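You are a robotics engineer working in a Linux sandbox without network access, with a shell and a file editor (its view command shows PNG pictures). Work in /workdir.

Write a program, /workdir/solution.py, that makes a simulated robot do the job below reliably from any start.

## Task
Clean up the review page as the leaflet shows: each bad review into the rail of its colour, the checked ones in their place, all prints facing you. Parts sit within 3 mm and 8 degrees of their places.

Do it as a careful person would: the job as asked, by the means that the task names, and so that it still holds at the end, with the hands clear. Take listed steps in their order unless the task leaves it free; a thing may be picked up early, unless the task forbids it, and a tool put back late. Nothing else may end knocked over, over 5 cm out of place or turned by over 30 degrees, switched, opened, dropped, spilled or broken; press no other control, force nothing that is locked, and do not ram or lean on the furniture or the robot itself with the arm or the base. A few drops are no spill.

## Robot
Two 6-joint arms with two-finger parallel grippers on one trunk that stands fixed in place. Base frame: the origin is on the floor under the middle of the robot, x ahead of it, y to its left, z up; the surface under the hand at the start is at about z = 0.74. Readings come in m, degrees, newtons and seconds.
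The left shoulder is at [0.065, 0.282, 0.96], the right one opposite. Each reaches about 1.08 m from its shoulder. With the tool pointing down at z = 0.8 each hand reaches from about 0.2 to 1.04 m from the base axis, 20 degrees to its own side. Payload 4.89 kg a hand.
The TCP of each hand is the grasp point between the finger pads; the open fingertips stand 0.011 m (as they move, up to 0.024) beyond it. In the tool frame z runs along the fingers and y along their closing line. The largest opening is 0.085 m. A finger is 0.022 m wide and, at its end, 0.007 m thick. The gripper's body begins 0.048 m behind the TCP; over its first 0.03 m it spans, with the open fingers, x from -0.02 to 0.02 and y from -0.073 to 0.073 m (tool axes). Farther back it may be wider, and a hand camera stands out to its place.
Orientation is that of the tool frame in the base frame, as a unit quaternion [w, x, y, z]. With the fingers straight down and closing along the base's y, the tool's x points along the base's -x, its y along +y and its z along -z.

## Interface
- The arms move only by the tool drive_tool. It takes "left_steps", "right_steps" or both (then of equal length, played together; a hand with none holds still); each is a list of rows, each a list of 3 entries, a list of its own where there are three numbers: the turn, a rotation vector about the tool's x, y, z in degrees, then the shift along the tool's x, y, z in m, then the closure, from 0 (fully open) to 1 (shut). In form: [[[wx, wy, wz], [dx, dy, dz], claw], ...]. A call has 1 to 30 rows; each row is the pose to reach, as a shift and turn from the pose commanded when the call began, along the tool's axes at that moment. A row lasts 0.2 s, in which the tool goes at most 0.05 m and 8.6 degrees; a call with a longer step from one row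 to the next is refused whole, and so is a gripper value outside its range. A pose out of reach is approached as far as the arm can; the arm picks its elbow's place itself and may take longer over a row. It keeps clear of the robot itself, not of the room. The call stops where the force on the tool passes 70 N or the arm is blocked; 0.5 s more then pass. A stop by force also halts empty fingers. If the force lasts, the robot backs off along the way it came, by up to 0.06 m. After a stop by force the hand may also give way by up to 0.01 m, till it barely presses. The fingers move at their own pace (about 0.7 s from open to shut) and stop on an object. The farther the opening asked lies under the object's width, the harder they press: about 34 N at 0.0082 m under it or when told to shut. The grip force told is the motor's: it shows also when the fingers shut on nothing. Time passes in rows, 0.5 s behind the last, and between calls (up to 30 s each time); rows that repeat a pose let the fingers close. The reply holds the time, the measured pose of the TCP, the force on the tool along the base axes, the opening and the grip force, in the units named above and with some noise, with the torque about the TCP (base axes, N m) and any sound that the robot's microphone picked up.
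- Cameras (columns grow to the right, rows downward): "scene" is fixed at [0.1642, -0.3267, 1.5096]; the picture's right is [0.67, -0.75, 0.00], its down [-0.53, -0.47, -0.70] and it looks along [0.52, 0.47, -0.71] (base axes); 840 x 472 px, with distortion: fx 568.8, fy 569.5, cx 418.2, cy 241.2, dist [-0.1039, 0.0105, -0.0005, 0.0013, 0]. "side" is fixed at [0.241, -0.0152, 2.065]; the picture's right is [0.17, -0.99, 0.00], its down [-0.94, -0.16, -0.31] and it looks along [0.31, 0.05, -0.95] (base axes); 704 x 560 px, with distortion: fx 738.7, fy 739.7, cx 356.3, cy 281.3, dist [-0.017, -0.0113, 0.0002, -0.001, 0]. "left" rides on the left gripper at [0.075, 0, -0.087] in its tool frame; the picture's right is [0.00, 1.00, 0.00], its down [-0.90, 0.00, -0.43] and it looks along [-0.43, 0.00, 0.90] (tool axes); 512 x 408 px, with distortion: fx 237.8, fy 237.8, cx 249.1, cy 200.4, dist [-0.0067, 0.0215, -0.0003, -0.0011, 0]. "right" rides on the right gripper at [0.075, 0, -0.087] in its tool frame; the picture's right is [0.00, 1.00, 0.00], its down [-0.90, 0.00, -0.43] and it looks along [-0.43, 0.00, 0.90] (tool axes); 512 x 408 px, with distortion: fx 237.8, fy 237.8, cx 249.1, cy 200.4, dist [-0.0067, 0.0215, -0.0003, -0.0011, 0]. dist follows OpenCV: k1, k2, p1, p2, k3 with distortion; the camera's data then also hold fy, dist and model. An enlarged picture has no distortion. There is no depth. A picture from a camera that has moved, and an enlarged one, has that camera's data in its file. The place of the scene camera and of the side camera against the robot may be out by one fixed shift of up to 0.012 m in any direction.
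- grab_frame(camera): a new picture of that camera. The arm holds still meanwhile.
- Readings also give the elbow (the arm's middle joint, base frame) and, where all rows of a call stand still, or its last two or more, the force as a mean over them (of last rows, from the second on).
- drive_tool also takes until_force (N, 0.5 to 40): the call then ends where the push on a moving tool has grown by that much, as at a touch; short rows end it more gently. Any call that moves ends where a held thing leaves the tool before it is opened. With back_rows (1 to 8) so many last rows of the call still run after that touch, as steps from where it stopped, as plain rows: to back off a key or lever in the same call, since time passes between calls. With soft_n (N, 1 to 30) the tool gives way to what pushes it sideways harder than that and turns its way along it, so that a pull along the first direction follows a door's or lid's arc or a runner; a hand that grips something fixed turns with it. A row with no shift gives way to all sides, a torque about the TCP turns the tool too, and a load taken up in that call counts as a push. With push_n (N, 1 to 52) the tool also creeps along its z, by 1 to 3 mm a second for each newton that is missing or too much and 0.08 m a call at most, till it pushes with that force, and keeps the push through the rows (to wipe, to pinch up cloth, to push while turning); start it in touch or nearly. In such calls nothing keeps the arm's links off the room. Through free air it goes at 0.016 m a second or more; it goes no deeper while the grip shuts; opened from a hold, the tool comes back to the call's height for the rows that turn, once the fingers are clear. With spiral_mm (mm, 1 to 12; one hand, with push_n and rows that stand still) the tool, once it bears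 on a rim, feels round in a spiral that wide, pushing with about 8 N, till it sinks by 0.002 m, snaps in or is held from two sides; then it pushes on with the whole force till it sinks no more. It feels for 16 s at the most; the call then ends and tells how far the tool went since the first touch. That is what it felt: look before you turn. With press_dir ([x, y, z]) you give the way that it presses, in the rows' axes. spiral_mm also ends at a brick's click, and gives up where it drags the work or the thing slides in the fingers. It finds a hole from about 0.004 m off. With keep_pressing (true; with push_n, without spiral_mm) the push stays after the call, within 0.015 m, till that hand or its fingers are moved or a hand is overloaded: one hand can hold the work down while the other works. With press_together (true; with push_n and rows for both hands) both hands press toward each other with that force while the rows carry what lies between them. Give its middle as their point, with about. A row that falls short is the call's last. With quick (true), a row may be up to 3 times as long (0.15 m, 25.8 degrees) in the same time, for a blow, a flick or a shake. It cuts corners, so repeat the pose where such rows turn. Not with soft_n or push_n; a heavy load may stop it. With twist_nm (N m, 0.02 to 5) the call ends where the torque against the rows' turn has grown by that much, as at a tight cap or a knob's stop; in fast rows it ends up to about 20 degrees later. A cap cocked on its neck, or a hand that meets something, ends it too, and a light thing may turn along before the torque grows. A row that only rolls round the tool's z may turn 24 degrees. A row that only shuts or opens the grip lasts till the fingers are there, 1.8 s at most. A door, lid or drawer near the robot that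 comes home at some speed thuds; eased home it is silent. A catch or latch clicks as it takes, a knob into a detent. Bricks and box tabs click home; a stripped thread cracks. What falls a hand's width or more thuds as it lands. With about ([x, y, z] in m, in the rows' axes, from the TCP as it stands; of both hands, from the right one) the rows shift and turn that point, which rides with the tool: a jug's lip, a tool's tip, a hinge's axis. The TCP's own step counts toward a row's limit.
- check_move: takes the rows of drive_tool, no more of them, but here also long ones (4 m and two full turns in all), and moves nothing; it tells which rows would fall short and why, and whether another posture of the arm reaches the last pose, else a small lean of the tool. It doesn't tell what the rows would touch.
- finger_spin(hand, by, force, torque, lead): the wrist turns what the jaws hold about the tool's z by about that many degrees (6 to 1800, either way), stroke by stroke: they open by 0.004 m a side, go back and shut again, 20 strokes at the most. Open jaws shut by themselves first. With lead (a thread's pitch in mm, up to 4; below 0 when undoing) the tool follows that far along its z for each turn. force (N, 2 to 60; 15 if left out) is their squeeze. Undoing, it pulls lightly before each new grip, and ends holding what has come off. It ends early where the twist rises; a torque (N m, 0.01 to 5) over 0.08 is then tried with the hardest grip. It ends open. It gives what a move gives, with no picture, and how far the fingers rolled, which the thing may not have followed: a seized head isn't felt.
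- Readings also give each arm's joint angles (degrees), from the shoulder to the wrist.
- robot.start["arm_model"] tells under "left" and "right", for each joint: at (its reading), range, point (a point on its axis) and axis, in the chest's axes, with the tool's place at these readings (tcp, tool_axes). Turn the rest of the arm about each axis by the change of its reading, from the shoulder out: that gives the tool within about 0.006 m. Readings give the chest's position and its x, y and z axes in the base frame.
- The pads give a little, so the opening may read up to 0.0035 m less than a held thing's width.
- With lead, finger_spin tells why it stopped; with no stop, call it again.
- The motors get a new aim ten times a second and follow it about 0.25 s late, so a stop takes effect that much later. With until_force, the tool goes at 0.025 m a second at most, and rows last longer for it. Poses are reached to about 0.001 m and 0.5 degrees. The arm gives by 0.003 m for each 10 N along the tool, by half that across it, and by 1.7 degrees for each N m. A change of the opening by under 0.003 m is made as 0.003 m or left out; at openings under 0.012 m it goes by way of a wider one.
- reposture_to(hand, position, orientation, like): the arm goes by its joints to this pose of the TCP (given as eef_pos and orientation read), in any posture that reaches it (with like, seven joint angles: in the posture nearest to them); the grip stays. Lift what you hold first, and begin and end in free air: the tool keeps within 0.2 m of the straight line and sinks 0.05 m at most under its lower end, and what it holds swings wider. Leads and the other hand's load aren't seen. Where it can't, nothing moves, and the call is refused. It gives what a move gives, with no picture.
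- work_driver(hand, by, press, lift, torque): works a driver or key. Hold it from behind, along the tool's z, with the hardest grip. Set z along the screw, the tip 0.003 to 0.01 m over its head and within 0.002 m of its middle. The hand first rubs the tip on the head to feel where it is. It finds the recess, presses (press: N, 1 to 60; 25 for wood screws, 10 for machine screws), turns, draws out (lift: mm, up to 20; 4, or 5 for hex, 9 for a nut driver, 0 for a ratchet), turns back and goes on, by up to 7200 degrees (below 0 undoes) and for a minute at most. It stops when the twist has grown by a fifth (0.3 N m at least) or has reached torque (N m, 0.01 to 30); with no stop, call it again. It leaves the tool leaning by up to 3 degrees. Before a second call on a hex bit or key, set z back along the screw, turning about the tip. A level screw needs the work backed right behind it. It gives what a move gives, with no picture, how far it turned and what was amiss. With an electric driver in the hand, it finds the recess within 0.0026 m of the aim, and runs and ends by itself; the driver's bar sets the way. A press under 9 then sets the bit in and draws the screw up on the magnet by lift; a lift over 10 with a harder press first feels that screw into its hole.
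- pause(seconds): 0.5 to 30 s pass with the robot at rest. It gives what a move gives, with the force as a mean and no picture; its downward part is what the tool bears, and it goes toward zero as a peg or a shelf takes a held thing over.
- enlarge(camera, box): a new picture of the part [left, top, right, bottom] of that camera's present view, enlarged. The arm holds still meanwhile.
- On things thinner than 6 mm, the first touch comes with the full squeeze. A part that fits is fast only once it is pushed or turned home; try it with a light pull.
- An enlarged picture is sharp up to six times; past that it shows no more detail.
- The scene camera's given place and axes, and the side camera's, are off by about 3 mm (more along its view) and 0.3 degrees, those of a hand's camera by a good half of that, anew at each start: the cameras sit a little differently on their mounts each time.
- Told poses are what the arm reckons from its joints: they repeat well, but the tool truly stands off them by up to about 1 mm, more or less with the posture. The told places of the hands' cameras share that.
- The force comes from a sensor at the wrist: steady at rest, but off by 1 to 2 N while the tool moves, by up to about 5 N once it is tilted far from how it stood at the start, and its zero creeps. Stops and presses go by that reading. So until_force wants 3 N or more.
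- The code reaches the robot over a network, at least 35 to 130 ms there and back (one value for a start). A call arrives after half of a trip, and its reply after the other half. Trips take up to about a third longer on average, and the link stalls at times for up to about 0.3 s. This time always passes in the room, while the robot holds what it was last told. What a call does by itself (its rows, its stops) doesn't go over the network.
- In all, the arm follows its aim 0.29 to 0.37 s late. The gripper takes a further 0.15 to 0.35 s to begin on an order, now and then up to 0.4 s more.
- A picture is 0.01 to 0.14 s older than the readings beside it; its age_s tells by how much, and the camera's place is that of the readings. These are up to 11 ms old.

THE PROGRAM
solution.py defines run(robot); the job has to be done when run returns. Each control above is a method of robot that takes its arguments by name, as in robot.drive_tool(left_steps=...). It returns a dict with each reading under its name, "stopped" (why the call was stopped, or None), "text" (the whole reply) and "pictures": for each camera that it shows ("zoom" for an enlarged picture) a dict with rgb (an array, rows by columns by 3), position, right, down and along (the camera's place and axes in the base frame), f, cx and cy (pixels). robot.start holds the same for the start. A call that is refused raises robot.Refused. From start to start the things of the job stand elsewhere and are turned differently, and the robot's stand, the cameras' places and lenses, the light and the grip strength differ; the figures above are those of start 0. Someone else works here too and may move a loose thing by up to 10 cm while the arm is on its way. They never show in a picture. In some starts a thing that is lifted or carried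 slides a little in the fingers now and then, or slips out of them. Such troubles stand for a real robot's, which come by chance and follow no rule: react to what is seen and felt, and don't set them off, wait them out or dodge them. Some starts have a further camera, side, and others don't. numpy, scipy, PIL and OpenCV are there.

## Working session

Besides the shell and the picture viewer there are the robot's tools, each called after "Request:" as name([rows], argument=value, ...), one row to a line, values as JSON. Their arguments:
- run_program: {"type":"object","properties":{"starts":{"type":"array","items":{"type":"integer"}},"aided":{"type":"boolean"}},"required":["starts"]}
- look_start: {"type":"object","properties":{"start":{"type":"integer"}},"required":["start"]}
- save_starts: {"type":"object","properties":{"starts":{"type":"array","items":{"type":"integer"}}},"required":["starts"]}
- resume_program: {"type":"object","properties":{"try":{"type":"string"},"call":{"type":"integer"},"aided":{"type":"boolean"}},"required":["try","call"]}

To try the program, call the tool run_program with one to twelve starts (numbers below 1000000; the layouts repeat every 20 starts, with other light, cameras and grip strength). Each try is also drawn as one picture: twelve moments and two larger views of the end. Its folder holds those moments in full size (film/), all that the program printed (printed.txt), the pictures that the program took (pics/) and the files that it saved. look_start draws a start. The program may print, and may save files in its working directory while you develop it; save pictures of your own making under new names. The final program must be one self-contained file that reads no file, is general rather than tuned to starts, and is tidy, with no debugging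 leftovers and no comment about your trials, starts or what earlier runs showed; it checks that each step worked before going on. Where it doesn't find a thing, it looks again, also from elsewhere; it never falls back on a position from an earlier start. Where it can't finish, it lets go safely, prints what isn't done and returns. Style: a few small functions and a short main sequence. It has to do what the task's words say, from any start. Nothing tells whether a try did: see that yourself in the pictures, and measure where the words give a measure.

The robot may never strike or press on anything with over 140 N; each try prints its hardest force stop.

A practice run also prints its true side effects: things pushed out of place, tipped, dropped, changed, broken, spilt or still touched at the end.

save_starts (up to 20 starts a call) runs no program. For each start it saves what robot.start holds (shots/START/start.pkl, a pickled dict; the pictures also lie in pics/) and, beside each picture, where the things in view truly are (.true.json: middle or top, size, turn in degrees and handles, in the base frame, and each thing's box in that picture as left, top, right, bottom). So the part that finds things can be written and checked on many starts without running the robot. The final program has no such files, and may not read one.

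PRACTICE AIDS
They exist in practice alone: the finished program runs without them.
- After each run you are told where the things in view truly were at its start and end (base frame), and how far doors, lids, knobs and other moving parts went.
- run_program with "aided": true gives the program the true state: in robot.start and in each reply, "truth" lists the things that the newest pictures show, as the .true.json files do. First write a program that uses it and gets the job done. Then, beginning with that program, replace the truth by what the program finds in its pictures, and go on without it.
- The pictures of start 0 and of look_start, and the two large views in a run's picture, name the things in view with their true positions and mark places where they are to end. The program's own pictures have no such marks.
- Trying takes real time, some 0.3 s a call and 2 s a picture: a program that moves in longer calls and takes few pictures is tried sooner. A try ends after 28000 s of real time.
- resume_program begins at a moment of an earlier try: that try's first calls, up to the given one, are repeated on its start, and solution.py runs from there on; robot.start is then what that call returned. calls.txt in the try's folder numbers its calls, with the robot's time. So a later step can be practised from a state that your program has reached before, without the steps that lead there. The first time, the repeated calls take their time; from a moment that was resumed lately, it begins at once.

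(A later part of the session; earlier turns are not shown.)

```bash
cd /workdir && ls && cat main.py
```

```text
col.py
core.py
devtail.py
ev.py
explib.py
geo.py
geo2.py
held_truth.py
main.py
mont.py
moves.py
pics
runs
shots
solution.py
start0
t_find.py
tab.py
tri.py
"""Clean up the review page: bad reviews into the coloured rails, checked ones onto the page."""
import itertools

import cv2
import numpy as np
from scipy.ndimage import map_coordinates
from scipy.spatial.transform import Rotation

# Sizes of the parts in metres. A part's x runs through a tile from its print to its back, z is up.
TABLE_Z = 0.74
TILE = np.array([0.012, 0.050, 0.058])
SLOT = np.array([0.013, 0.051, 0.016])
PITCH, RAIL_WIDTH, PLATE_HEIGHT = 0.062, 0.028, 0.008
# Plates: middle (x, y) and size (x, y). Rails: x, y, height, slots, own colour, colour of the tiles due there.
PAGE_PLATE = (-0.045, 0.103, 0.210, 0.484)
PAGE_RAILS = [(0.023, 0.239, 0.062, 3, "red", "red"), (-0.045, 0.239, 0.046, 2, "orange", "orange"),
              (-0.113, 0.239, 0.030, 2, "blue", "blue"), (0.0, 0.0, 0.058, 4, None, "green"),
              (-0.075, 0.0, 0.036, 3, None, "yellow")]
HOLDER_PLATE = (0.0, 0.0, 0.178, 0.193)
HOLDER_RAILS = [(x, 0.0, 0.028, n, None, None) for x, n in ((-0.068, 2), (0.0, 2), (0.068, 3))]
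HUES = {"red": (-20, 12), "orange": (14, 31), "yellow": (39, 64), "green": (100, 150), "blue": (205, 240)}

GRIP_HEIGHT = 0.019  # of the TCP over a tile's middle
TRAVEL_Z = TABLE_Z + 0.165
AJAR, SHUT = 0.64, 1.0
MIDDLE_BOX = [128, 50, 384, 254]
TILE_BOX = [166, 120, 346, 330]


class Trouble(Exception):
    """A step that didn't work."""


# ---------------------------------------------------------------- geometry

CORNERS = np.array(list(itertools.product((-0.5, 0.5), repeat=3)))
BOX_EDGES = np.array([(a, b) for a in range(8) for b in range(a) if abs(CORNERS[a] - CORNERS[b]).sum() == 1])


def frame(shift=(0, 0, 0), turn=(0, 0, 0)):
    pose = np.eye(4)
    pose[:3, :3] = cv2.Rodrigues(np.asarray(turn, float))[0]
    pose[:3, 3] = shift
    return pose


def spin(degrees):
    return frame(turn=(0, 0, np.radians(degrees)))


def up(height):
    return frame((0, 0, height))


def apply(pose, points):
    return np.asarray(points) @ pose[:3, :3].T + pose[:3, 3]


def turn_of(pose):
    return Rotation.from_matrix(pose[:3, :3]).as_rotvec()


def heading(pose):
    return np.degrees(np.arctan2(-pose[0, 1], pose[1, 1]))


def box_edges(pose, size):
    return apply(pose, CORNERS * size)[BOX_EDGES]


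def outline(pose, size):
    corners = apply(pose, np.array([(-1, -1, 0), (-1, 1, 0), (1, 1, 0), (1, -1, 0)]) * (size[0] / 2, size[1] / 2, 0))
    return np.stack([corners, np.roll(corners, 1, axis=0)], axis=1)


inv = np.linalg.inv
DOWN = frame(turn=(0, np.pi, 0))
GRIP = up(GRIP_HEIGHT) @ spin(90) @ DOWN  # the tool in a tile's frame


def tool_at(position, yaw):
    return frame(position) @ spin(yaw) @ DOWN


# ---------------------------------------------------------------- the parts

class Slot:
    def __init__(self, rack, seat, due):
        self.rack, self.seat, self.due = rack, seat, due
        self.colour, self.reversed = None, False

    def pose(self, hand):
        """Where a tile sits in this slot, as that hand's camera has measured it."""
        return self.rack.pose(hand) @ self.seat


class Rack:
    """A plate with slotted rails: the review page or the tile holder."""

    def __init__(self, name, plate, rails):
        self.name, self.plate, self.rails = name, plate, rails
        self.poses, self.latest = {}, None
        self.slots = [Slot(self, frame((x, y + ((n - 1) / 2 - k) * PITCH, top - SLOT[2] + TILE[2] / 2)), due)
                      for x, y, top, n, _, due in rails for k in range(n)]

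    def pose(self, hand):
        return self.poses.get(hand, self.latest)

    def set_pose(self, hand, pose):
        self.poses[hand] = self.latest = pose

    def boxes(self):
        """Rails and tiles as (pose, size, colour) in the rack's frame."""
        rails = [(frame((x, y, (top + PLATE_HEIGHT) / 2)), np.array([RAIL_WIDTH, n * PITCH + 0.004, top - PLATE_HEIGHT]), colour)
                 for x, y, top, n, colour, _ in self.rails]
        return rails + [(slot.seat, TILE, slot.colour) for slot in self.slots if slot.colour]

    def edges(self):
        edges = [box_edges(pose, size) for pose, size, _ in self.boxes()]
        edges += [outline(slot.seat @ up(SLOT[2] - TILE[2] / 2), SLOT) for slot in self.slots if not slot.colour]
        return np.concatenate(edges + [outline(frame((*self.plate[:2], PLATE_HEIGHT)), self.plate[2:])])

    def solids(self, pose):
        return [(pose @ box, size) for box, size, _ in self.boxes()]


# ---------------------------------------------------------------- seeing

def gripper_solids(tool, width):
    solids = [(tool @ up(-0.09), (0.07, 0.09, 0.06))]
    for side in (-1, 1):
        solids.append((tool @ frame((0, side * (width / 2 + 0.008), 0)), (0.026, 0.016, 0.052)))
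        solids.append((tool @ frame((0, side * (width / 2 + 0.041), -0.045)), (0.046, 0.08, 0.06)))
    return solids


def colour_masks(rgb):
    """For each tile colour the pixels that show it, after a white balance on the greyish ones."""
    value = rgb.max(axis=2)
    grey = rgb[(rgb.min(axis=2) > 0.75 * value) & (value > 90) & (value < 245)]
    cast = np.median(grey / grey.mean(axis=1, keepdims=True), axis=0) if len(grey) > 2000 else 1
    hue, saturation, _ = cv2.split(cv2.cvtColor((rgb / cast / 255).astype(np.float32), cv2.COLOR_RGB2HSV))
    hue = (hue + 60) % 360 - 60
    vivid = (saturation > 0.38) & (value > 35)
    return {name: (vivid & (hue > low) & (hue < high)).astype(np.float32) for name, (low, high) in HUES.items()}


class View:
    """One picture of a hand's camera."""

    def __init__(self, picture, hand):
        self.hand, self.tool = hand, hand.tool
        self.rgb = cv2.GaussianBlur(picture["rgb"].astype(np.float32), (0, 0), 0.7)
        self.masks = colour_masks(self.rgb)
        self.told = np.eye(4)
        self.told[:3] = np.column_stack([picture[key] for key in ("right", "down", "along", "position")])
        self.focal = np.array([picture["f"], picture.get("fy", picture["f"])])
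        self.centre = np.array([picture["cx"], picture["cy"]]) - 0.5
        self.distortion = picture.get("dist", np.zeros(5))
        self.gripper = gripper_solids(hand.tool, hand.width)

    @property
    def pose(self):
        return self.told @ self.hand.mount

    def project(self, points):
        local = apply(inv(self.pose), points)
        x, y = (np.clip(local[..., k] / np.maximum(local[..., 2], 1e-3), -1.6, 1.6) for k in (0, 1))
        k1, k2, p1, p2, k3 = self.distortion
        r = x * x + y * y
        gain = 1 + r * (k1 + r * (k2 + r * k3))
        bent = [x * gain + 2 * p1 * x * y + p2 * (r + 2 * x * x), y * gain + 2 * p2 * x * y + p1 * (r + 2 * y * y)]
        return np.stack(bent, axis=-1) * self.focal + self.centre

    def sees(self, points, solids=()):
        """Which points lie in the picture, hidden neither by the solids nor by the gripper."""
        pixels = self.project(points)
        seen = ((pixels > 3) & (pixels < np.array(self.rgb.shape[1::-1]) - 4)).all(axis=-1)
        for pose, size in [*solids, *self.gripper]:
            eye = apply(inv(pose), self.pose[:3, 3])
            rays = apply(inv(pose), points) - eye + 1e-12
            half = np.asarray(size) / 2 - 0.0002
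            a, b = (-half - eye) / rays, (half - eye) / rays
            near, far = np.minimum(a, b).max(axis=-1), np.maximum(a, b).min(axis=-1)
            seen &= (near >= far) | (near >= 1) | (far <= 0)
        return seen

    def sample(self, image, pixels):
        if image.ndim == 3:
            return np.stack([self.sample(image[..., k], pixels) for k in range(3)], axis=-1)
        return map_coordinates(image, [pixels[..., 1], pixels[..., 0]], order=1)

    def match(self, edges, solids, reach):
        """Pair short visible pieces of the edges with the picture's edges within reach (m) of them."""
        runs = edges[:, 1] - edges[:, 0]
        counts = np.maximum(np.round(np.linalg.norm(runs, axis=1) / 0.008).astype(int), 1)
        index = np.repeat(np.arange(len(edges)), counts)
        part = np.concatenate([(np.arange(n) + 0.5) / n for n in counts])
        parts = part[:, None] + np.linspace(-0.35, 0.35, 7) / counts[index, None]
        points = edges[index, 0, None] + parts[..., None] * runs[index, None]
        pixels = self.project(points)
        along = pixels[:, -1] - pixels[:, 0]
        keep = self.sees(points[:, ::3], solids).all(axis=1) & (np.linalg.norm(along, axis=1) > 2)
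        index, part, points, pixels, along = (a[keep] for a in (index, part, points, pixels, along))
        normal = along[:, ::-1] * (-1, 1) / np.linalg.norm(along, axis=1, keepdims=True)
        scale = self.focal[0] / np.maximum(apply(inv(self.pose), points[:, 3])[:, 2], 0.02)
        limit = np.maximum(reach * scale, 2)[:, None]
        count = int(2 * limit.max(initial=2)) + 3
        steps = np.arange(-count, count + 1) / 2
        profile = self.sample(self.rgb, pixels[:, :, None] + steps[:, None] * normal[:, None, None]).mean(axis=1)
        slope = np.linalg.norm(profile[:, 2:] - profile[:, :-2], axis=-1)
        before, middle, after, steps = slope[:, :-2], slope[:, 1:-1], slope[:, 2:], steps[2:-2]
        peaks = (middle >= before) & (middle > after) & (middle > 3) & (abs(steps) <= limit)
        best = np.arange(len(index)), (peaks * np.sqrt(middle) * np.exp(-(steps / limit) ** 2)).argmax(axis=1)
        bend = np.minimum((before - 2 * middle + after)[best], -1e-6)
        shift = peaks[best] * (steps[best[1]] + 0.25 * (before - after)[best] / bend)
        weight = peaks[best] * np.minimum(middle[best] / 15, 1)
        return index, part, pixels[:, 3] + shift[:, None] * normal, normal / scale[:, None], weight


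def fit_edges(model, spread, views, reaches):
    """Find the values, zero give or take spread, at which model(values) lies on the views' edges.

    Gives them and the share of the visible edges that the pictures bear out."""
    spread = np.asarray(spread, float)
    values = np.zeros(len(spread))
    for reach in reaches:
        edges, solids = model(values)
        matches = [view.match(edges, solids, reach) for view in views]

        def misses(trial):
            ends = model(trial)[0]
            return np.concatenate([
                ((view.project(ends[i, 0] + part[:, None] * (ends[i, 1] - ends[i, 0])) - target) * normal).sum(axis=1)
                for view, (i, part, target, normal, _) in zip(views, matches)])

        trust = np.concatenate([match[4] for match in matches])
        miss = misses(values)
        slopes = np.column_stack([(misses(values + nudge) - miss) / 1e-5 for nudge in 1e-5 * np.eye(len(values))])
        step = np.zeros(len(values))
        for _ in range(8):
            weight = trust / (1 + ((miss + slopes @ step) * 4 / reach) ** 2) / 0.0005 ** 2
            step = -np.linalg.solve(slopes.T @ (slopes * weight[:, None]) + np.diag(spread ** -2),
                                    slopes.T @ (weight * miss) + values / spread ** 2)
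        values = values + step
    good = (abs(misses(values)) < 0.0006) & (trust > 0)
    return values, good.sum() / max(len(good), 12)


def moved(pose, values):
    """The pose shifted by x, y, z and turned about z, both in its own axes."""
    return pose @ frame(values[:3], (0, 0, values[3]))


def fit_rack(rack, guess, views, reaches, spread=(0.01, 0.01, 1e-6, 0.1), hidden_by=()):
    edges = rack.edges()

    def model(values):
        pose = moved(guess, values)
        return apply(pose, edges), rack.solids(pose) + list(hidden_by)

    values, support = fit_edges(model, spread, views, reaches)
    return moved(guess, values), support


def rack_guesses(view, patches, count=6):
    """Poses at which coloured patches (x, y, z, length, width, colours) best cover those colours in the view."""
    cell, radius = 0.003, 125
    grid = np.stack(np.meshgrid(np.arange(0.25, 1.05, cell), np.arange(-0.75, 0.75, cell), indexing="ij"), axis=-1)
    around = cell * np.stack(np.meshgrid(*2 * [np.arange(-radius, radius + 1)], indexing="ij"), axis=-1)
    layers = {}
    for *_, z, _, _, colours in patches:
        if (z, colours) not in layers:
            pixels = view.project(np.dstack([grid, np.full(grid.shape[:2], TABLE_Z + z)]))
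            layers[z, colours] = view.sample(sum(view.masks[colour] for colour in colours), pixels)
    found = []
    for yaw in range(-40, 41, 4):
        local, score = around @ spin(yaw)[:2, :2], 0
        for key, layer in layers.items():
            kernel = np.zeros(around.shape[:2], np.float32)
            for x, y, z, length, width, colours in patches:
                if (z, colours) == key:
                    beyond = (abs(local - (x, y)) - (width / 2, length / 2)).max(axis=-1)
                    kernel += (beyond < 0) - 0.2 * (beyond < 0.02)
            score = score + cv2.filter2D(layer, -1, kernel, borderType=cv2.BORDER_CONSTANT)
        score = cv2.GaussianBlur(score, (0, 0), 1.5)
        for _ in range(3):
            i, j = np.unravel_index(score.argmax(), score.shape)
            found.append((score[i, j], frame((*grid[i, j], TABLE_Z)) @ spin(yaw)))
            score[max(i - 8, 0):i + 9, max(j - 8, 0):j + 9] = -np.inf
    return [pose for _, pose in sorted(found, key=lambda item: -item[0])[:count]]


def face_points(pose, columns=48, rows=30):
    """A grid over the upper part of the tile face that looks along the pose's -x."""
    y, z = np.meshgrid(np.linspace(0.022, -0.022, columns), np.linspace(0.026, -0.002, rows))
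    return apply(pose, np.stack([np.full_like(y, -TILE[0] / 2), y, z], axis=-1))


def top_points(pose):
    x, y = np.meshgrid(np.linspace(-0.004, 0.004, 5), np.linspace(-0.022, 0.022, 15))
    return apply(pose, np.stack([x, y, np.full_like(x, TILE[2] / 2)], axis=-1))


def colour_at(view, points):
    """The tile colour that most of the points show, if there is one."""
    pixels = view.project(points)
    shares = {colour: view.sample(mask, pixels).mean() for colour, mask in view.masks.items()}
    best = max(shares, key=shares.get)
    return best if shares[best] > 0.6 else None


def print_strength(view, pose):
    """Contrast of the fine marks on a tile's face: stars and letters, but no shadow."""
    face = view.sample(view.rgb, view.project(face_points(pose)))
    disc = cv2.getStructuringElement(cv2.MORPH_ELLIPSE, (9, 9))
    marks = cv2.morphologyEx(face, cv2.MORPH_CLOSE, disc) - cv2.morphologyEx(face, cv2.MORPH_OPEN, disc)
    return np.percentile(marks.max(axis=-1), 80) / np.median(face.max(axis=-1))


# ---------------------------------------------------------------- moving

class Hand:
    def __init__(self, robot, name):
        self.robot, self.name, self.claw = robot, name, 0.0
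        self.mount = np.eye(4)  # from the camera's told pose to its true one
        self.read(robot.start)

    def read(self, reply):
        w, x, y, z = reply[self.name + "_orientation"]
        self.tool = frame(reply[self.name + "_eef_pos"], Rotation.from_quat([x, y, z, w]).as_rotvec())
        self.width, self.stopped = reply[self.name + "_width"], reply["stopped"]

    def drive(self, poses, **options):
        rows = [[np.degrees(turn_of(step)).tolist(), step[:3, 3].tolist(), self.claw]
                for step in inv(self.tool) @ np.array(poses)]
        self.read(self.robot.drive_tool(**{self.name + "_steps": rows}, **options))

    def move(self, *goals, claw=None, pace=0.035, **options):
        """Go through the goals in straight lines; the wrist turns by way of its middle position."""
        self.claw = self.claw if claw is None else claw
        path = [self.tool]
        for goal in goals:
            start, yaw = path[-1], heading(goal) - heading(path[-1])
            rest = turn_of(inv(spin(yaw) @ start) @ goal)
            shift = goal[:3, 3] - start[:3, 3]
            count = int(max(np.linalg.norm(shift) / pace, (abs(yaw) + np.degrees(np.linalg.norm(rest))) / 8)) + 1
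            for part in np.arange(1, count + 1) / count:
                path.append(spin(part * yaw) @ start @ frame(turn=part * rest))
                path[-1][:3, 3] = start[:3, 3] + part * shift
        path = path[1:] + ([] if options else path[-1:])
        for first in range(0, len(path), 20):
            self.drive(path[first:first + 20], **options)
            if self.stopped:
                break
        return not self.stopped

    def travel(self, goal, claw=None):
        """Go to the goal over the tops of all tiles."""
        height = max(TRAVEL_Z, min(self.tool[2, 3], goal[2, 3]))
        corners = [up(height - pose[2, 3]) @ pose for pose in (self.tool, goal) if pose[2, 3] < height - 0.002]
        if not self.move(*corners, goal, claw=claw):
            raise Trouble(f"the {self.name} arm was stopped: {self.stopped}")

    def grip(self, claw):
        self.claw = claw
        self.drive([self.tool] * 2)

    def look(self, box=None):
        if box is None:
            return View(self.robot.grab_frame(camera=self.name)["pictures"][self.name], self)
        return View(self.robot.enlarge(camera=self.name, box=box)["pictures"]["zoom"], self)

    def holds(self):
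        return self.claw == SHUT and 0.007 < self.width < 0.016

    def park(self):
        self.travel(tool_at((0.48, 0.56 if self.name == "left" else -0.56, 1.08), 0), claw=0.0)


# ---------------------------------------------------------------- the steps of the job

def find_rack(hand, rack, patches):
    """Search for a rack from where the hand is, then from places above the table."""
    side = 1 if hand.name == "left" else -1
    for place in (None, (0.56, 0.2 * side, 1.1), (0.62, 0.0, 1.1), (0.62, 0.35 * side, 1.1)):
        if place:
            hand.travel(tool_at(place, 0), claw=0.0)
        view = hand.look()
        fits = [fit_rack(rack, guess, [view], (0.01, 0.006, 0.003, 0.002)) for guess in rack_guesses(view, patches)]
        pose, support = max(fits, key=lambda fit: fit[1])
        print("find", rack.name, pose[:3, 3].round(4), round(heading(pose), 1), [round(f[1], 2) for f in fits])
        if support > 0.3:
            rack.poses.clear()
            return rack.set_pose(hand, pose)
    raise Trouble(f"the {rack.name} can't be found")


def calibrate(hand, page, middle):
    """Measure the page, and how the camera sits on the hand, from three sides."""
    guess, views = page.pose(hand), []
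    for yaw, height in ((-90, 0.19), (0, 0.23), (90, 0.17)):
        hand.travel(guess @ tool_at((*middle, height), yaw))
        views += [hand.look(), hand.look(MIDDLE_BOX)]
    edges = page.edges()

    def model(values):
        hand.mount = frame(values[4:7], values[7:])
        pose = moved(guess, values)
        return apply(pose, edges), page.solids(pose)

    spread = [0.01, 0.01, 0.001, 0.05] + 3 * [0.002] + 3 * [0.004]
    values, support = fit_edges(model, spread, views, (0.006, 0.004, 0.002, 0.001, 0.001))
    model(values)
    page.set_pose(hand, moved(guess, values))
    print("calibrate", hand.name, page.pose(hand)[:3, 3].round(4), (values * 1000).round(2), round(support, 2))
    if support < 0.5:
        raise Trouble("the page isn't where it seemed to be")


def read_rail(hand, rack, rail):
    """Look at a rail from the front; note the colour and the facing of the tile in each slot."""
    x, y, top, *_ = rail
    slots = [slot for slot in rack.slots if slot.seat[0, 3] == x and abs(slot.seat[1, 3] - y) < 0.12]
    hand.travel(rack.pose(hand) @ tool_at((x - 0.04, y, top + 0.125), 0) @ frame(turn=(0, -0.35, 0)), claw=0.0)
    view = hand.look([96, 70, 416, 270])
    for slot in slots:
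        pose = slot.pose(hand)
        slot.colour = colour_at(view, top_points(pose))
        strength = print_strength(view, pose)
        slot.reversed = strength < 0.12
        print("read", rack.name, slot.seat[:2, 3].round(3), slot.colour, round(strength, 3), view.sees(face_points(pose)).mean().round(2))


def relocate(hand, rack, view, hidden_by=()):
    pose, support = fit_rack(rack, rack.pose(hand), [view], (0.004, 0.002, 0.001), hidden_by=hidden_by)
    print("  relocate", rack.name, ((inv(rack.pose(hand)) @ pose)[:3, 3] * 1000).round(2), round(heading(pose), 2), round(support, 2))
    if support > 0.45:
        rack.set_pose(hand, pose)
    return support > 0.45


def measure_held(hand, held, view):
    """The tile's pose in the tool's frame."""
    def pose(values):
        return view.tool @ held @ frame(values[:3], values[3:])

    def model(values):
        return box_edges(pose(values), TILE), [(pose(values), TILE)]

    values, support = fit_edges(model, (0.001, 0.005, 0.005, 0.1, 0.005, 0.005), [view], (0.004, 0.002, 0.001, 0.001))
    print("  held", (values[:3] * 1000).round(2), np.degrees(values[3:]).round(2), round(support, 2), hand.width)
    return inv(view.tool) @ pose(values)


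def pick(hand, slot, patches):
    for _ in range(3):
        grip = spin(180 * slot.reversed) @ GRIP
        hand.travel(slot.pose(hand) @ up(0.06) @ grip, claw=AJAR)
        if relocate(hand, slot.rack, hand.look()):
            break
        find_rack(hand, slot.rack, patches)
    else:
        raise Trouble("lost the rack")
    goal = slot.pose(hand) @ grip
    hand.move(up(0.04) @ goal)
    if not hand.move(goal, until_force=6, pace=0.01):
        raise Trouble("blocked on the way down")
    hand.grip(SHUT)
    if not hand.holds():
        raise Trouble(f"no tile in the fingers {hand.width}")
    held = inv(hand.tool) @ slot.pose(hand) @ spin(180 * slot.reversed)
    hand.move(up(0.025) @ hand.tool, pace=0.008)
    slot.colour = None
    return held


def place(hand, held, slot):
    for attempt in range(3):
        hand.travel(slot.pose(hand) @ up(SLOT[2] + 0.012) @ inv(held))
        if not hand.holds():
            hand.look()
            hand.robot.grab_frame(camera="scene")
            raise Trouble(f"dropped {hand.width}")
        held = measure_held(hand, held, hand.look(TILE_BOX))
        relocate(hand, slot.rack, hand.look(), [(hand.tool @ held, TILE + 0.002)])
        goal = slot.pose(hand) @ inv(held)
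        hand.move(up(SLOT[2] + 0.003) @ goal)
        hand.move(up(-0.003) @ goal, until_force=6, pace=0.005)
        print("  pushed", ((inv(slot.pose(hand)) @ hand.tool @ held)[:3, 3] * 1000).round(2))
        if hand.tool[2, 3] > goal[2, 3] + 0.003:
            hand.drive([hand.tool] * 3, push_n=8, spiral_mm=3)
            print("  spiral", ((inv(slot.pose(hand)) @ hand.tool @ held)[:3, 3] * 1000).round(2), hand.stopped)
        if hand.tool[2, 3] < goal[2, 3] + 0.003:
            hand.grip(AJAR)
            slot.colour, slot.reversed = slot.due, False
            hand.move(up(0.045) @ hand.tool, pace=0.015)
            return
        hand.move(up(0.015) @ hand.tool, pace=0.008)
    raise Trouble("doesn't go in")


def run(robot):
    left, right = Hand(robot, "left"), Hand(robot, "right")
    page, holder = Rack("page", PAGE_PLATE, PAGE_RAILS), Rack("holder", HOLDER_PLATE, HOLDER_RAILS)
    for slot in page.slots[7:] + holder.slots:
        slot.colour = "unknown"
    patches = {page: [(x, y, top - 0.01, n * PITCH, RAIL_WIDTH, (colour,)) for x, y, top, n, colour, _ in PAGE_RAILS if colour],
               holder: [(x, y, 0.06, n * PITCH - 0.012, 0.018, ("green", "yellow")) for x, y, top, n, *_ in HOLDER_RAILS]}
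    try:
        find_rack(left, page, patches[page])
        find_rack(right, holder, patches[holder])
        right.park()
        calibrate(left, page, (-0.04, 0.16))
        for rail in PAGE_RAILS[3:]:
            read_rail(left, page, rail)
        for hand, rack, slots in ((left, page, page.slots[:7]), (right, holder, page.slots[7:])):
            if hand is right:
                left.park()
                calibrate(right, page, (-0.06, -0.03))
                find_rack(right, holder, patches[holder]) if False else None
                right.travel(holder.pose(right) @ tool_at((0, 0, 0.22), 0))
                find_rack(right, holder, patches[holder])
                for rail in HOLDER_RAILS:
                    read_rail(right, holder, rail)
            for slot in slots:
                source = next((s for s in rack.slots if s.colour == slot.due != s.due), None)
                if source is None:
                    raise Trouble("no tile")
                print("move", slot.due, rack.name, source.seat[:2, 3], source.reversed)
                try:
                    place(hand, pick(hand, source, patches[rack]), slot)
                except Trouble as trouble:
                    print("not done", trouble)
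                    hand.move(up(0.08) @ hand.tool, claw=0.0)
                    hand.look()
        for rail in PAGE_RAILS[3:]:
            read_rail(right, page, rail)
        right.park()
    except Trouble as trouble:
        print("Not done:", trouble)
```

```bash
cd /workdir && cat devtail.py held_truth.py moves.py mont.py t_find.py; ls runs; cat runs/009_start9/out.txt | head -150
```

```text
import pickle as _pickle, time as _time, io as _io, contextlib as _cl
_run = run
class _Spy:
    def __init__(s, robot):
        s._r = robot; s.start = robot.start; s.Refused = robot.Refused; s.log = [('start', {}, {k: v for k, v in robot.start.items() if k != 'pictures'})]
    def __getattr__(s, n):
        def f(**kw):
            r = getattr(s._r, n)(**kw)
            s.log.append((n, kw, {k: v for k, v in r.items() if k != 'pictures'}))
            t = r.get('text', '')
            for line in t.split('\n'):
                if any(w in line for w in ('sound', 'thud', 'heard', 'left the tool', 'slid', 'slip')): print('   ## call', len(s.log) - 1, line)
            if r.get('stopped') and 'changed by as much' not in r['stopped'] and 'sank and bears' not in r['stopped']: print('   ## call', len(s.log) - 1, r['stopped'])
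            if r.get('pictures'): print('      pic', len(s.log) - 1)
            return r
        return f
def run(robot):
    spy = _Spy(robot); t0 = _time.process_time(); buf = _io.StringIO()
    try:
        with _cl.redirect_stdout(buf): _run(spy)
    finally:
        _pickle.dump(spy.log, open('log.pkl', 'wb')); open('out.txt', 'w').write(buf.getvalue().replace('np.float64', ''))
        print('\n'.join([l[:150] for l in buf.getvalue().split('\n') if '##' in l or 'done' in l.lower()][-6:]), 'cpu', round(_time.process_time() - t0))
import pickle,sys,numpy as np
for run in sys.argv[1:]:
    L=pickle.load(open(run+'/log.pkl','rb')); last=None
    for i,(n,kw,r) in enumerate(L):
        if 'left_eef_pos' in r: last=r
        if n=='enlarge' and 0.007<last[kw['camera']+'_width']<0.016 and r.get('truth'):
            p=np.array(last[kw['camera']+'_eef_pos'])
            t=min(r['truth'],key=lambda t:np.linalg.norm(np.array(t['centre'])-p))
            d=((np.array(t['centre'])-p)*1000+[0,0,19]).round(1)
            if t['tilt']>1 or abs(d).max()>2.6: print(run,i,t['name'],d,t['tilt'],t['yaw'],t['size'])
import pickle,sys,numpy as np
for run in sys.argv[1:]:
    L=pickle.load(open(run+'/log.pkl','rb')); seen={}
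    for i,(n,kw,r) in enumerate(L):
        for t in r.get('truth') or []:
            if t['name'].endswith('tile'): continue
            c=np.array(t['centre'])
            if t['name'] in seen and np.linalg.norm(seen[t['name']][0]-c)>0.003: print(run,'call',seen[t['name']][2],i,t['name'],seen[t['name']][:2],c,t['yaw'])
            seen[t['name']]=(c,t['yaw'],i)
import sys
from PIL import Image
def mont(out, files, cols=2, scale=1.0):
    ims=[Image.open(f).convert('RGB') for f in files]
    ims=[i.resize((int(i.width*scale),int(i.height*scale)),Image.LANCZOS) for i in ims]
    w=max(i.width for i in ims);h=max(i.height for i in ims)
    rows=(len(ims)+cols-1)//cols
    M=Image.new('RGB',(w*cols,h*rows))
    for k,i in enumerate(ims): M.paste(i,((k%cols)*w,(k//cols)*h))
    M.save(out)
if __name__=='__main__':
    mont(sys.argv[1],sys.argv[4:],int(sys.argv[2]),float(sys.argv[3]))
from main import *
import pickle,json,glob,time
class R: pass
for s in range(20):
    r=R(); r.start=pickle.load(open(f'shots/{s}/start.pkl','rb'))
    th=[t for f in glob.glob(f'shots/{s}/pics/*.true.json') for t in json.load(open(f))['things']]
    page, holder = Rack("page", PAGE_PLATE, PAGE_RAILS), Rack("holder", HOLDER_PLATE, HOLDER_RAILS)
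    for slot in page.slots[7:] + holder.slots: slot.colour = "unknown"
    patches = {page: [(x, y, top - 0.01, n * PITCH, RAIL_WIDTH, (colour,)) for x, y, top, n, colour, _ in PAGE_RAILS if colour],
               holder: [(x, y, 0.06, n * PITCH - 0.012, 0.018, ("green", "yellow")) for x, y, top, n, *_ in HOLDER_RAILS]}
    true={page:np.array([t['centre'] for t in th if t['name']=='fake review tile' and t['centre'][2]>0.8][0])[:2]+[0,.031],holder:np.array(([t['centre'] for t in th if t['name']=='tile holder']or[[.578,-.156,0]])[0])[:2]}
    for h,rack in (('left',page),('right',holder)):
        t=time.time();v=View(r.start['pictures'][h],Hand(r,h)); G=rack_guesses(v,patches[rack])
        fits=[fit_rack(rack, g, [v], (0.01, 0.006, 0.003, 0.002)) for g in G]
        p,q=max(fits,key=lambda f:f[1])
        print(s,h,((G[0][:2,3]-true[rack])*1000).round(0),round(heading(G[0])),((p[:2,3]-true[rack])*1000).round(1),round(heading(p),1),[round(float(f[1]),2) for f in fits],round(time.time()-t,1))
002_start1
003_start0
004_start0
005_start0
006_start0
006_start1
007_start0
008_start1
008_start2
008_start3
008_start4
008_start5
008_start6
008_start7
008_start8
009_start11
009_start12
009_start13
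009_start14
009_start15
009_start16
009_start17
009_start18
009_start19
009_start9
      pic 1
find page [0.6512 0.0087 0.74  ] 0.2 [(0.59), (0.18), (0.16), (0.14), (0.14), (0.41)]
      pic 2
find holder [ 0.5976 -0.2474  0.74  ] 2.1 [(0.51), (0.5), (0.5), (0.51), (0.34), (0.35)]
      pic 5
      pic 6
      pic 8
      pic 9
      pic 11
      pic 12
calibrate left [0.6515 0.0097 0.7396] [ 0.28  1.01 -0.38 -0.02  0.38  1.23 -1.04  2.15  0.57  0.32] 0.84
      pic 14
read page [0.    0.093] red 0.533 1.0
read page [0.    0.031] blue 0.509 1.0
read page [ 0.    -0.031] orange 0.466 1.0
read page [ 0.    -0.093] red 0.531 1.0
      pic 16
read page [-0.075  0.062] orange 0.441 1.0
read page [-0.075  0.   ] red 0.573 1.0
read page [-0.075 -0.062] blue 0.486 1.0
move red page [0.    0.093] False
      pic 18
  relocate page [-0.33  0.11 -0.  ] 0.15 0.78
      pic 24
  held [ 0.18  0.53 -0.76] [ 0.57  0.06 -0.02] 0.96 0.012
      pic 25
  relocate page [ 0.02 -0.23  0.  ] 0.13 0.92
  pushed [ 0.38  0.69 -0.47]
move red page [ 0.    -0.093] False
      pic 31
  relocate page [-0.4   0.27 -0.  ] 0.15 0.94
      pic 37
  held [ 0.36  0.03 -3.44] [ 0.01  0.02 -0.01] 0.93 0.012
      pic 38
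  relocate page [ 0.59 -0.13 -0.  ] 0.16 0.86
  pushed [ 0.14 -0.17  1.36]
move red page [-0.075  0.   ] False
      pic 44
  relocate page [-0.23  0.09  0.  ] 0.19 0.88
      pic 50
  held [ 0.6   1.27 -1.47] [-0.73  0.06 -0.01] 0.96 0.012
      pic 51
  relocate page [ 0.36 -0.04 -0.  ] 0.15 0.83
  pushed [ 0.25  0.64 -1.26]
move orange page [ 0.    -0.031] False
      pic 57
  relocate page [-0.37  0.03 -0.  ] 0.19 0.86
      pic 63
  held [ 0.57  0.79 -0.42] [ 0.71  0.08 -0.04] 1.0 0.012
      pic 64
  relocate page [ 0.   -0.03 -0.  ] 0.03 0.88
  pushed [ 0.66  0.67 -0.03]
move orange page [-0.075  0.062] False
      pic 70
  relocate page [ 0.05 -0.06 -0.  ] 0.16 0.84
      pic 76
  held [0.73 0.48 0.22] [-1.02 -0.01  0.04] 0.92 0.012
      pic 77
  relocate page [ 0.39 -0.04  0.  ] 0.1 0.85
  pushed [0.42 0.01 0.23]
move blue page [0.    0.031] False
      pic 83
  relocate page [-0.43  0.01 -0.  ] 0.17 0.83
      pic 89
  held [ 0.97 -2.52  1.76] [-3.03 -0.04  0.  ] 0.93 0.012
      pic 90
  relocate page [0.63 0.05 0.  ] 0.11 0.93
  pushed [ 0.32 -0.28 16.45]
  spiral [-0.73 -2.72  2.39] stopped in row 3 (left hand): it sank and bears again, or is held from two sides; the commanded pose is now the measured one
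move blue page [-0.075 -0.062] False
      pic 97
  relocate page [-0.87 -0.09 -0.  ] 0.19 0.89
      pic 103
  held [ 0.35 -2.74  0.73] [ 1.15  0.07 -0.04] 0.93 0.012
      pic 104
  relocate page [0.72 0.3  0.  ] 0.13 0.78
  pushed [ 0.11 -1.55 11.93]
  spiral [-0.13 -2.98 10.1 ] None
      pic 110
  held [-0.27  1.15 -3.88] [-0.29 -0.02 -0.01] 0.89 0.012
      pic 111
  relocate page [ 0.04 -0.04  0.  ] 0.19 0.81
  pushed [-0.34 -1.07  6.99]
  spiral [ 0.16 -2.52  6.47] stopped in row 3 (left hand): it sank and bears again, or is held from two sides; the commanded pose is now the measured one
      pic 117
  held [ 0.21  0.44 -0.56] [ 0.36 -0.02 -0.  ] 0.85 0.012
      pic 118
  relocate page [-0.09 -0.33  0.  ] 0.13 0.82
  pushed [ 0.05 -0.28  6.05]
  spiral [-0.04 -1.95  5.63] stopped in row 3 (left hand): it sank and bears again, or is held from two sides; the commanded pose is now the measured one
not done doesn't go in
      pic 124
      pic 127
      pic 128
      pic 130
      pic 131
      pic 133
      pic 134
calibrate right [0.6506 0.0108 0.7399] [-1.    1.21  0.3  -0.03  0.03 -0.2   1.43 -0.73 -1.5  -0.23] 0.86
      pic 136
find holder [ 0.5985 -0.2479  0.74  ] 2.2 [(0.81), (0.81), (0.81), (0.82), (0.2), (0.18)]
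      pic 138
read holder [-0.068  0.031] green 0.945 1.0
read holder [-0.068 -0.031] yellow 0.448 1.0
      pic 140
read holder [0.    0.031] yellow 0.016 1.0
read holder [ 0.    -0.031] green 0.985 1.0
      pic 142
read holder [0.068 0.062] green 0.937 1.0
read holder [0.068 0.   ] yellow 0.431 1.0
read holder [ 0.068 -0.062] green 0.033 1.0
move green holder [-0.068  0.031] False
      pic 144
  relocate holder [0.04 0.06 0.  ] 2.19 0.83
      pic 150
  held [0.95 0.58 0.31] [-0.08  0.    0.06] 0.96 0.012
      pic 151
  relocate page [-0.29 -0.31 -0.  ] 0.15 0.77
  pushed [0.37 0.1  0.79]
move green holder [ 0.    -0.031] False
      pic 157
  relocate holder [-0.19 -0.31 -0.  ] 1.99 0.78
      pic 163
  held [ 0.07  1.51 -1.  ] [-0.46 -0.02 -0.05] 1.0 0.012
      pic 164
  relocate page [-0.12  0.01 -0.  ] 0.11 0.78
  pushed [ 0.29  0.58 -0.31]
move green holder [0.068 0.062] False
      pic 170
  relocate holder [ 0.52  0.   -0.  ] 2.09 0.85
      pic 176
  held [ 0.06  1.04 -0.2 ] [-0.61  0.07 -0.  ] 1.0 0.012
      pic 177
  relocate page [ 0.11  0.23 -0.  ] 0.12 0.79
  pushed [ 0.28  0.36 -0.01]
move green holder [ 0.068 -0.062] True
      pic 184
  relocate holder [-0.11  0.16  0.  ] 2.09 0.87
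      pic 191
  held [ 0.38  1.75 -3.17] [-0.49  0.   -0.  ] 0.96 0.012
      pic 192
  relocate page [ 0.08 -0.11 -0.  ] 0.13 0.83
  pushed [0.25 0.07 1.13]
move yellow holder [-0.068 -0.031] False
      pic 198
  relocate holder [-0.38 -0.22  0.  ] 2.27 0.85
      pic 204
  held [-0.04  1.58 -0.7 ] [-0.64 -0.04  0.01] 1.0 0.012
      pic 205
  relocate page [ 0.05 -0.35  0.  ] -0.03 0.89
```

```bash
cd /workdir && python held_truth.py runs/009_* ; python moves.py runs/009_*; ls runs/009_start9 runs/009_start9/pics | head -100; cat runs/009_start9/calls.txt | sed -n 80,130p
```

```text
runs/009_start11 51 spam tile [-0.3  0.5 -2.9] 0 -90.0 [0.05, 0.012, 0.058]
runs/009_start11 64 fake review tile [ 0.4 -0.9 -4. ] 0 -90.0 [0.05, 0.012, 0.058]
runs/009_start11 77 fake review tile [ 0.1 -1.4 -6.4] 3 -90.0 [0.05, 0.012, 0.058]
runs/009_start11 84 fake review tile [-0.7 -1.5 -5.3] 1 -90.0 [0.05, 0.012, 0.058]
runs/009_start11 141 five-star tile [-0.5  1.  -8.3] 0 -90.0 [0.05, 0.012, 0.058]
runs/009_start11 148 five-star tile [-1.1  0.6 -7.8] 0 -90.0 [0.05, 0.012, 0.058]
runs/009_start11 161 five-star tile [-0.6  2.1 -9.8] 0 -90.0 [0.05, 0.012, 0.058]
runs/009_start11 168 five-star tile [-0.6  0.8 -9.8] 1 -90.0 [0.05, 0.012, 0.058]
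runs/009_start11 175 five-star tile [ 0.   1.3 -9.3] 0 -90.0 [0.05, 0.012, 0.058]
runs/009_start13 103 complaint tile [ 0.   0.5 -5.5] 0 -90.0 [0.05, 0.012, 0.058]
runs/009_start13 110 complaint tile [ 0.5 -0.4 -5.6] 1 -90.0 [0.05, 0.012, 0.058]
runs/009_start13 168 five-star tile [ 0.3 -0.6 -3. ] 0 -90.0 [0.05, 0.012, 0.058]
runs/009_start19 163 five-star tile [ 0.3 -1.2 -6.6] 1 -90.0 [0.05, 0.012, 0.058]
runs/009_start9 37 spam tile [-0.7 -0.6 -4.3] 0 -90.0 [0.05, 0.012, 0.058]
runs/009_start9 103 complaint tile [-0.3 -0.2 -9.9] 1 -90.0 [0.05, 0.012, 0.058]
runs/009_start9 110 complaint tile [-0.3 -0.8 -9.2] 1 -90.0 [0.05, 0.012, 0.058]
runs/009_start9 117 complaint tile [-0.7 -0.3 -8.8] 0 -90.0 [0.05, 0.012, 0.058]
runs/009_start9 191 five-star tile [ 0.3  0.6 -4. ] 1 -90.0 [0.05, 0.012, 0.058]
runs/009_start9 220 four-star tile [ 0.5 -0.7 -2.7] 0 -90.0 [0.05, 0.012, 0.058]
runs/009_start9:
calls.txt
film
film.png
log.pkl
out.txt
pics
printed.txt
solution.py

runs/009_start9/pics:
000_left.json
000_left.png
000_right.json
000_right.png
000_scene.json
000_scene.png
000_side.json
000_side.png
001_left.json
001_left.png
002_right.json
002_right.png
006_left.json
006_left.png
007_zoom.json
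007_zoom.png
010_left.json
010_left.png
011_zoom.json
011_zoom.png
013_left.json
013_left.png
014_zoom.json
014_zoom.png
017_zoom.json
017_zoom.png
019_zoom.json
019_zoom.png
022_left.json
022_left.png
029_zoom.json
029_zoom.png
030_left.json
030_left.png
038_left.json
038_left.png
046_zoom.json
046_zoom.png
047_left.json
047_left.png
055_left.json
055_left.png
063_zoom.json
063_zoom.png
064_left.json
064_left.png
071_left.json
071_left.png
079_zoom.json
079_zoom.png
080_left.json
080_left.png
088_left.json
088_left.png
095_zoom.json
095_zoom.png
096_left.json
096_left.png
103_left.json
103_left.png
111_zoom.json
111_zoom.png
112_left.json
112_left.png
120_left.json
120_left.png
128_zoom.json
128_zoom.png
129_left.json
129_left.png
136_zoom.json
136_zoom.png
137_left.json
137_left.png
144_zoom.json
144_zoom.png
145_left.json
145_left.png
152_left.json
152_left.png
155_right.json
155_right.png
156_zoom.json
156_zoom.png
159_right.json
159_right.png
160_zoom.json
160_zoom.png
162_right.json
80 122.8 s drive_tool
81 124.5 s drive_tool
82 127.3 s drive_tool
83 127.3 s grab_frame
84 128.6 s drive_tool
85 130.9 s drive_tool
86 132.4 s drive_tool
87 134.2 s drive_tool
88 137.7 s drive_tool
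89 137.7 s enlarge
90 137.8 s grab_frame
91 139.1 s drive_tool
92 140.2 s drive_tool
93 146.3 s drive_tool
94 147.8 s drive_tool
95 149.5 s drive_tool
96 153.2 s drive_tool
97 153.3 s grab_frame
98 154.6 s drive_tool
99 156.9 s drive_tool
100 158.6 s drive_tool
101 160.3 s drive_tool
102 164.1 s drive_tool
103 164.1 s enlarge
104 164.3 s grab_frame
105 165.5 s drive_tool
106 166.9 s drive_tool
107 184.2 s drive_tool
108 185.5 s drive_tool
109 187.9 s drive_tool
110 187.9 s enlarge
111 188.0 s grab_frame
112 189.3 s drive_tool
113 190.9 s drive_tool
114 205.0 s drive_tool
115 206.3 s drive_tool
116 208.7 s drive_tool
117 208.7 s enlarge
118 208.8 s grab_frame
119 210.1 s drive_tool
120 211.7 s drive_tool
121 226.1 s drive_tool
122 227.4 s drive_tool
123 228.9 s drive_tool
124 229.0 s grab_frame
125 232.4 s drive_tool
126 236.7 s drive_tool
127 236.7 s grab_frame
128 236.8 s enlarge
129 240.2 s drive_tool
130 240.3 s grab_frame
```

View /workdir/start0/pics/000_scene.png

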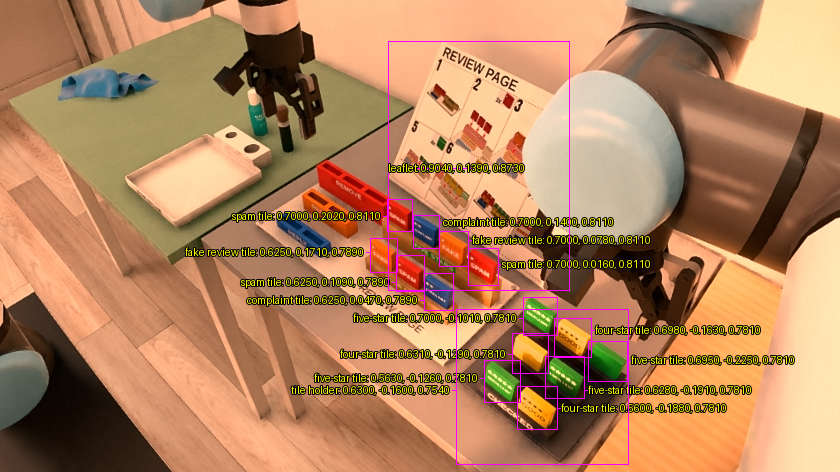

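```bash
cd /workdir && python mont.py /tmp/m.png 4 0.8 runs/009_start9/pics/{029,046,063,111,128,136,144}_zoom.png runs/009_start9/pics/129_left.png; python -c "
from PIL import Image
print(Image.open('/workdir/runs/009_start9/pics/029_zoom.png').size)"; cat runs/009_start9/pics/029_zoom.json
```

```text
(512, 410)
{"position": [0.6733, 0.2348, 0.9472], "right": [-1.0, 0.0028, -0.0031], "down": [0.0012, 0.9014, 0.433], "along": [0.004, 0.433, -0.9014], "f": 463.5, "cx": 242.1, "cy": 156.7, "age_s": 0.036}
```

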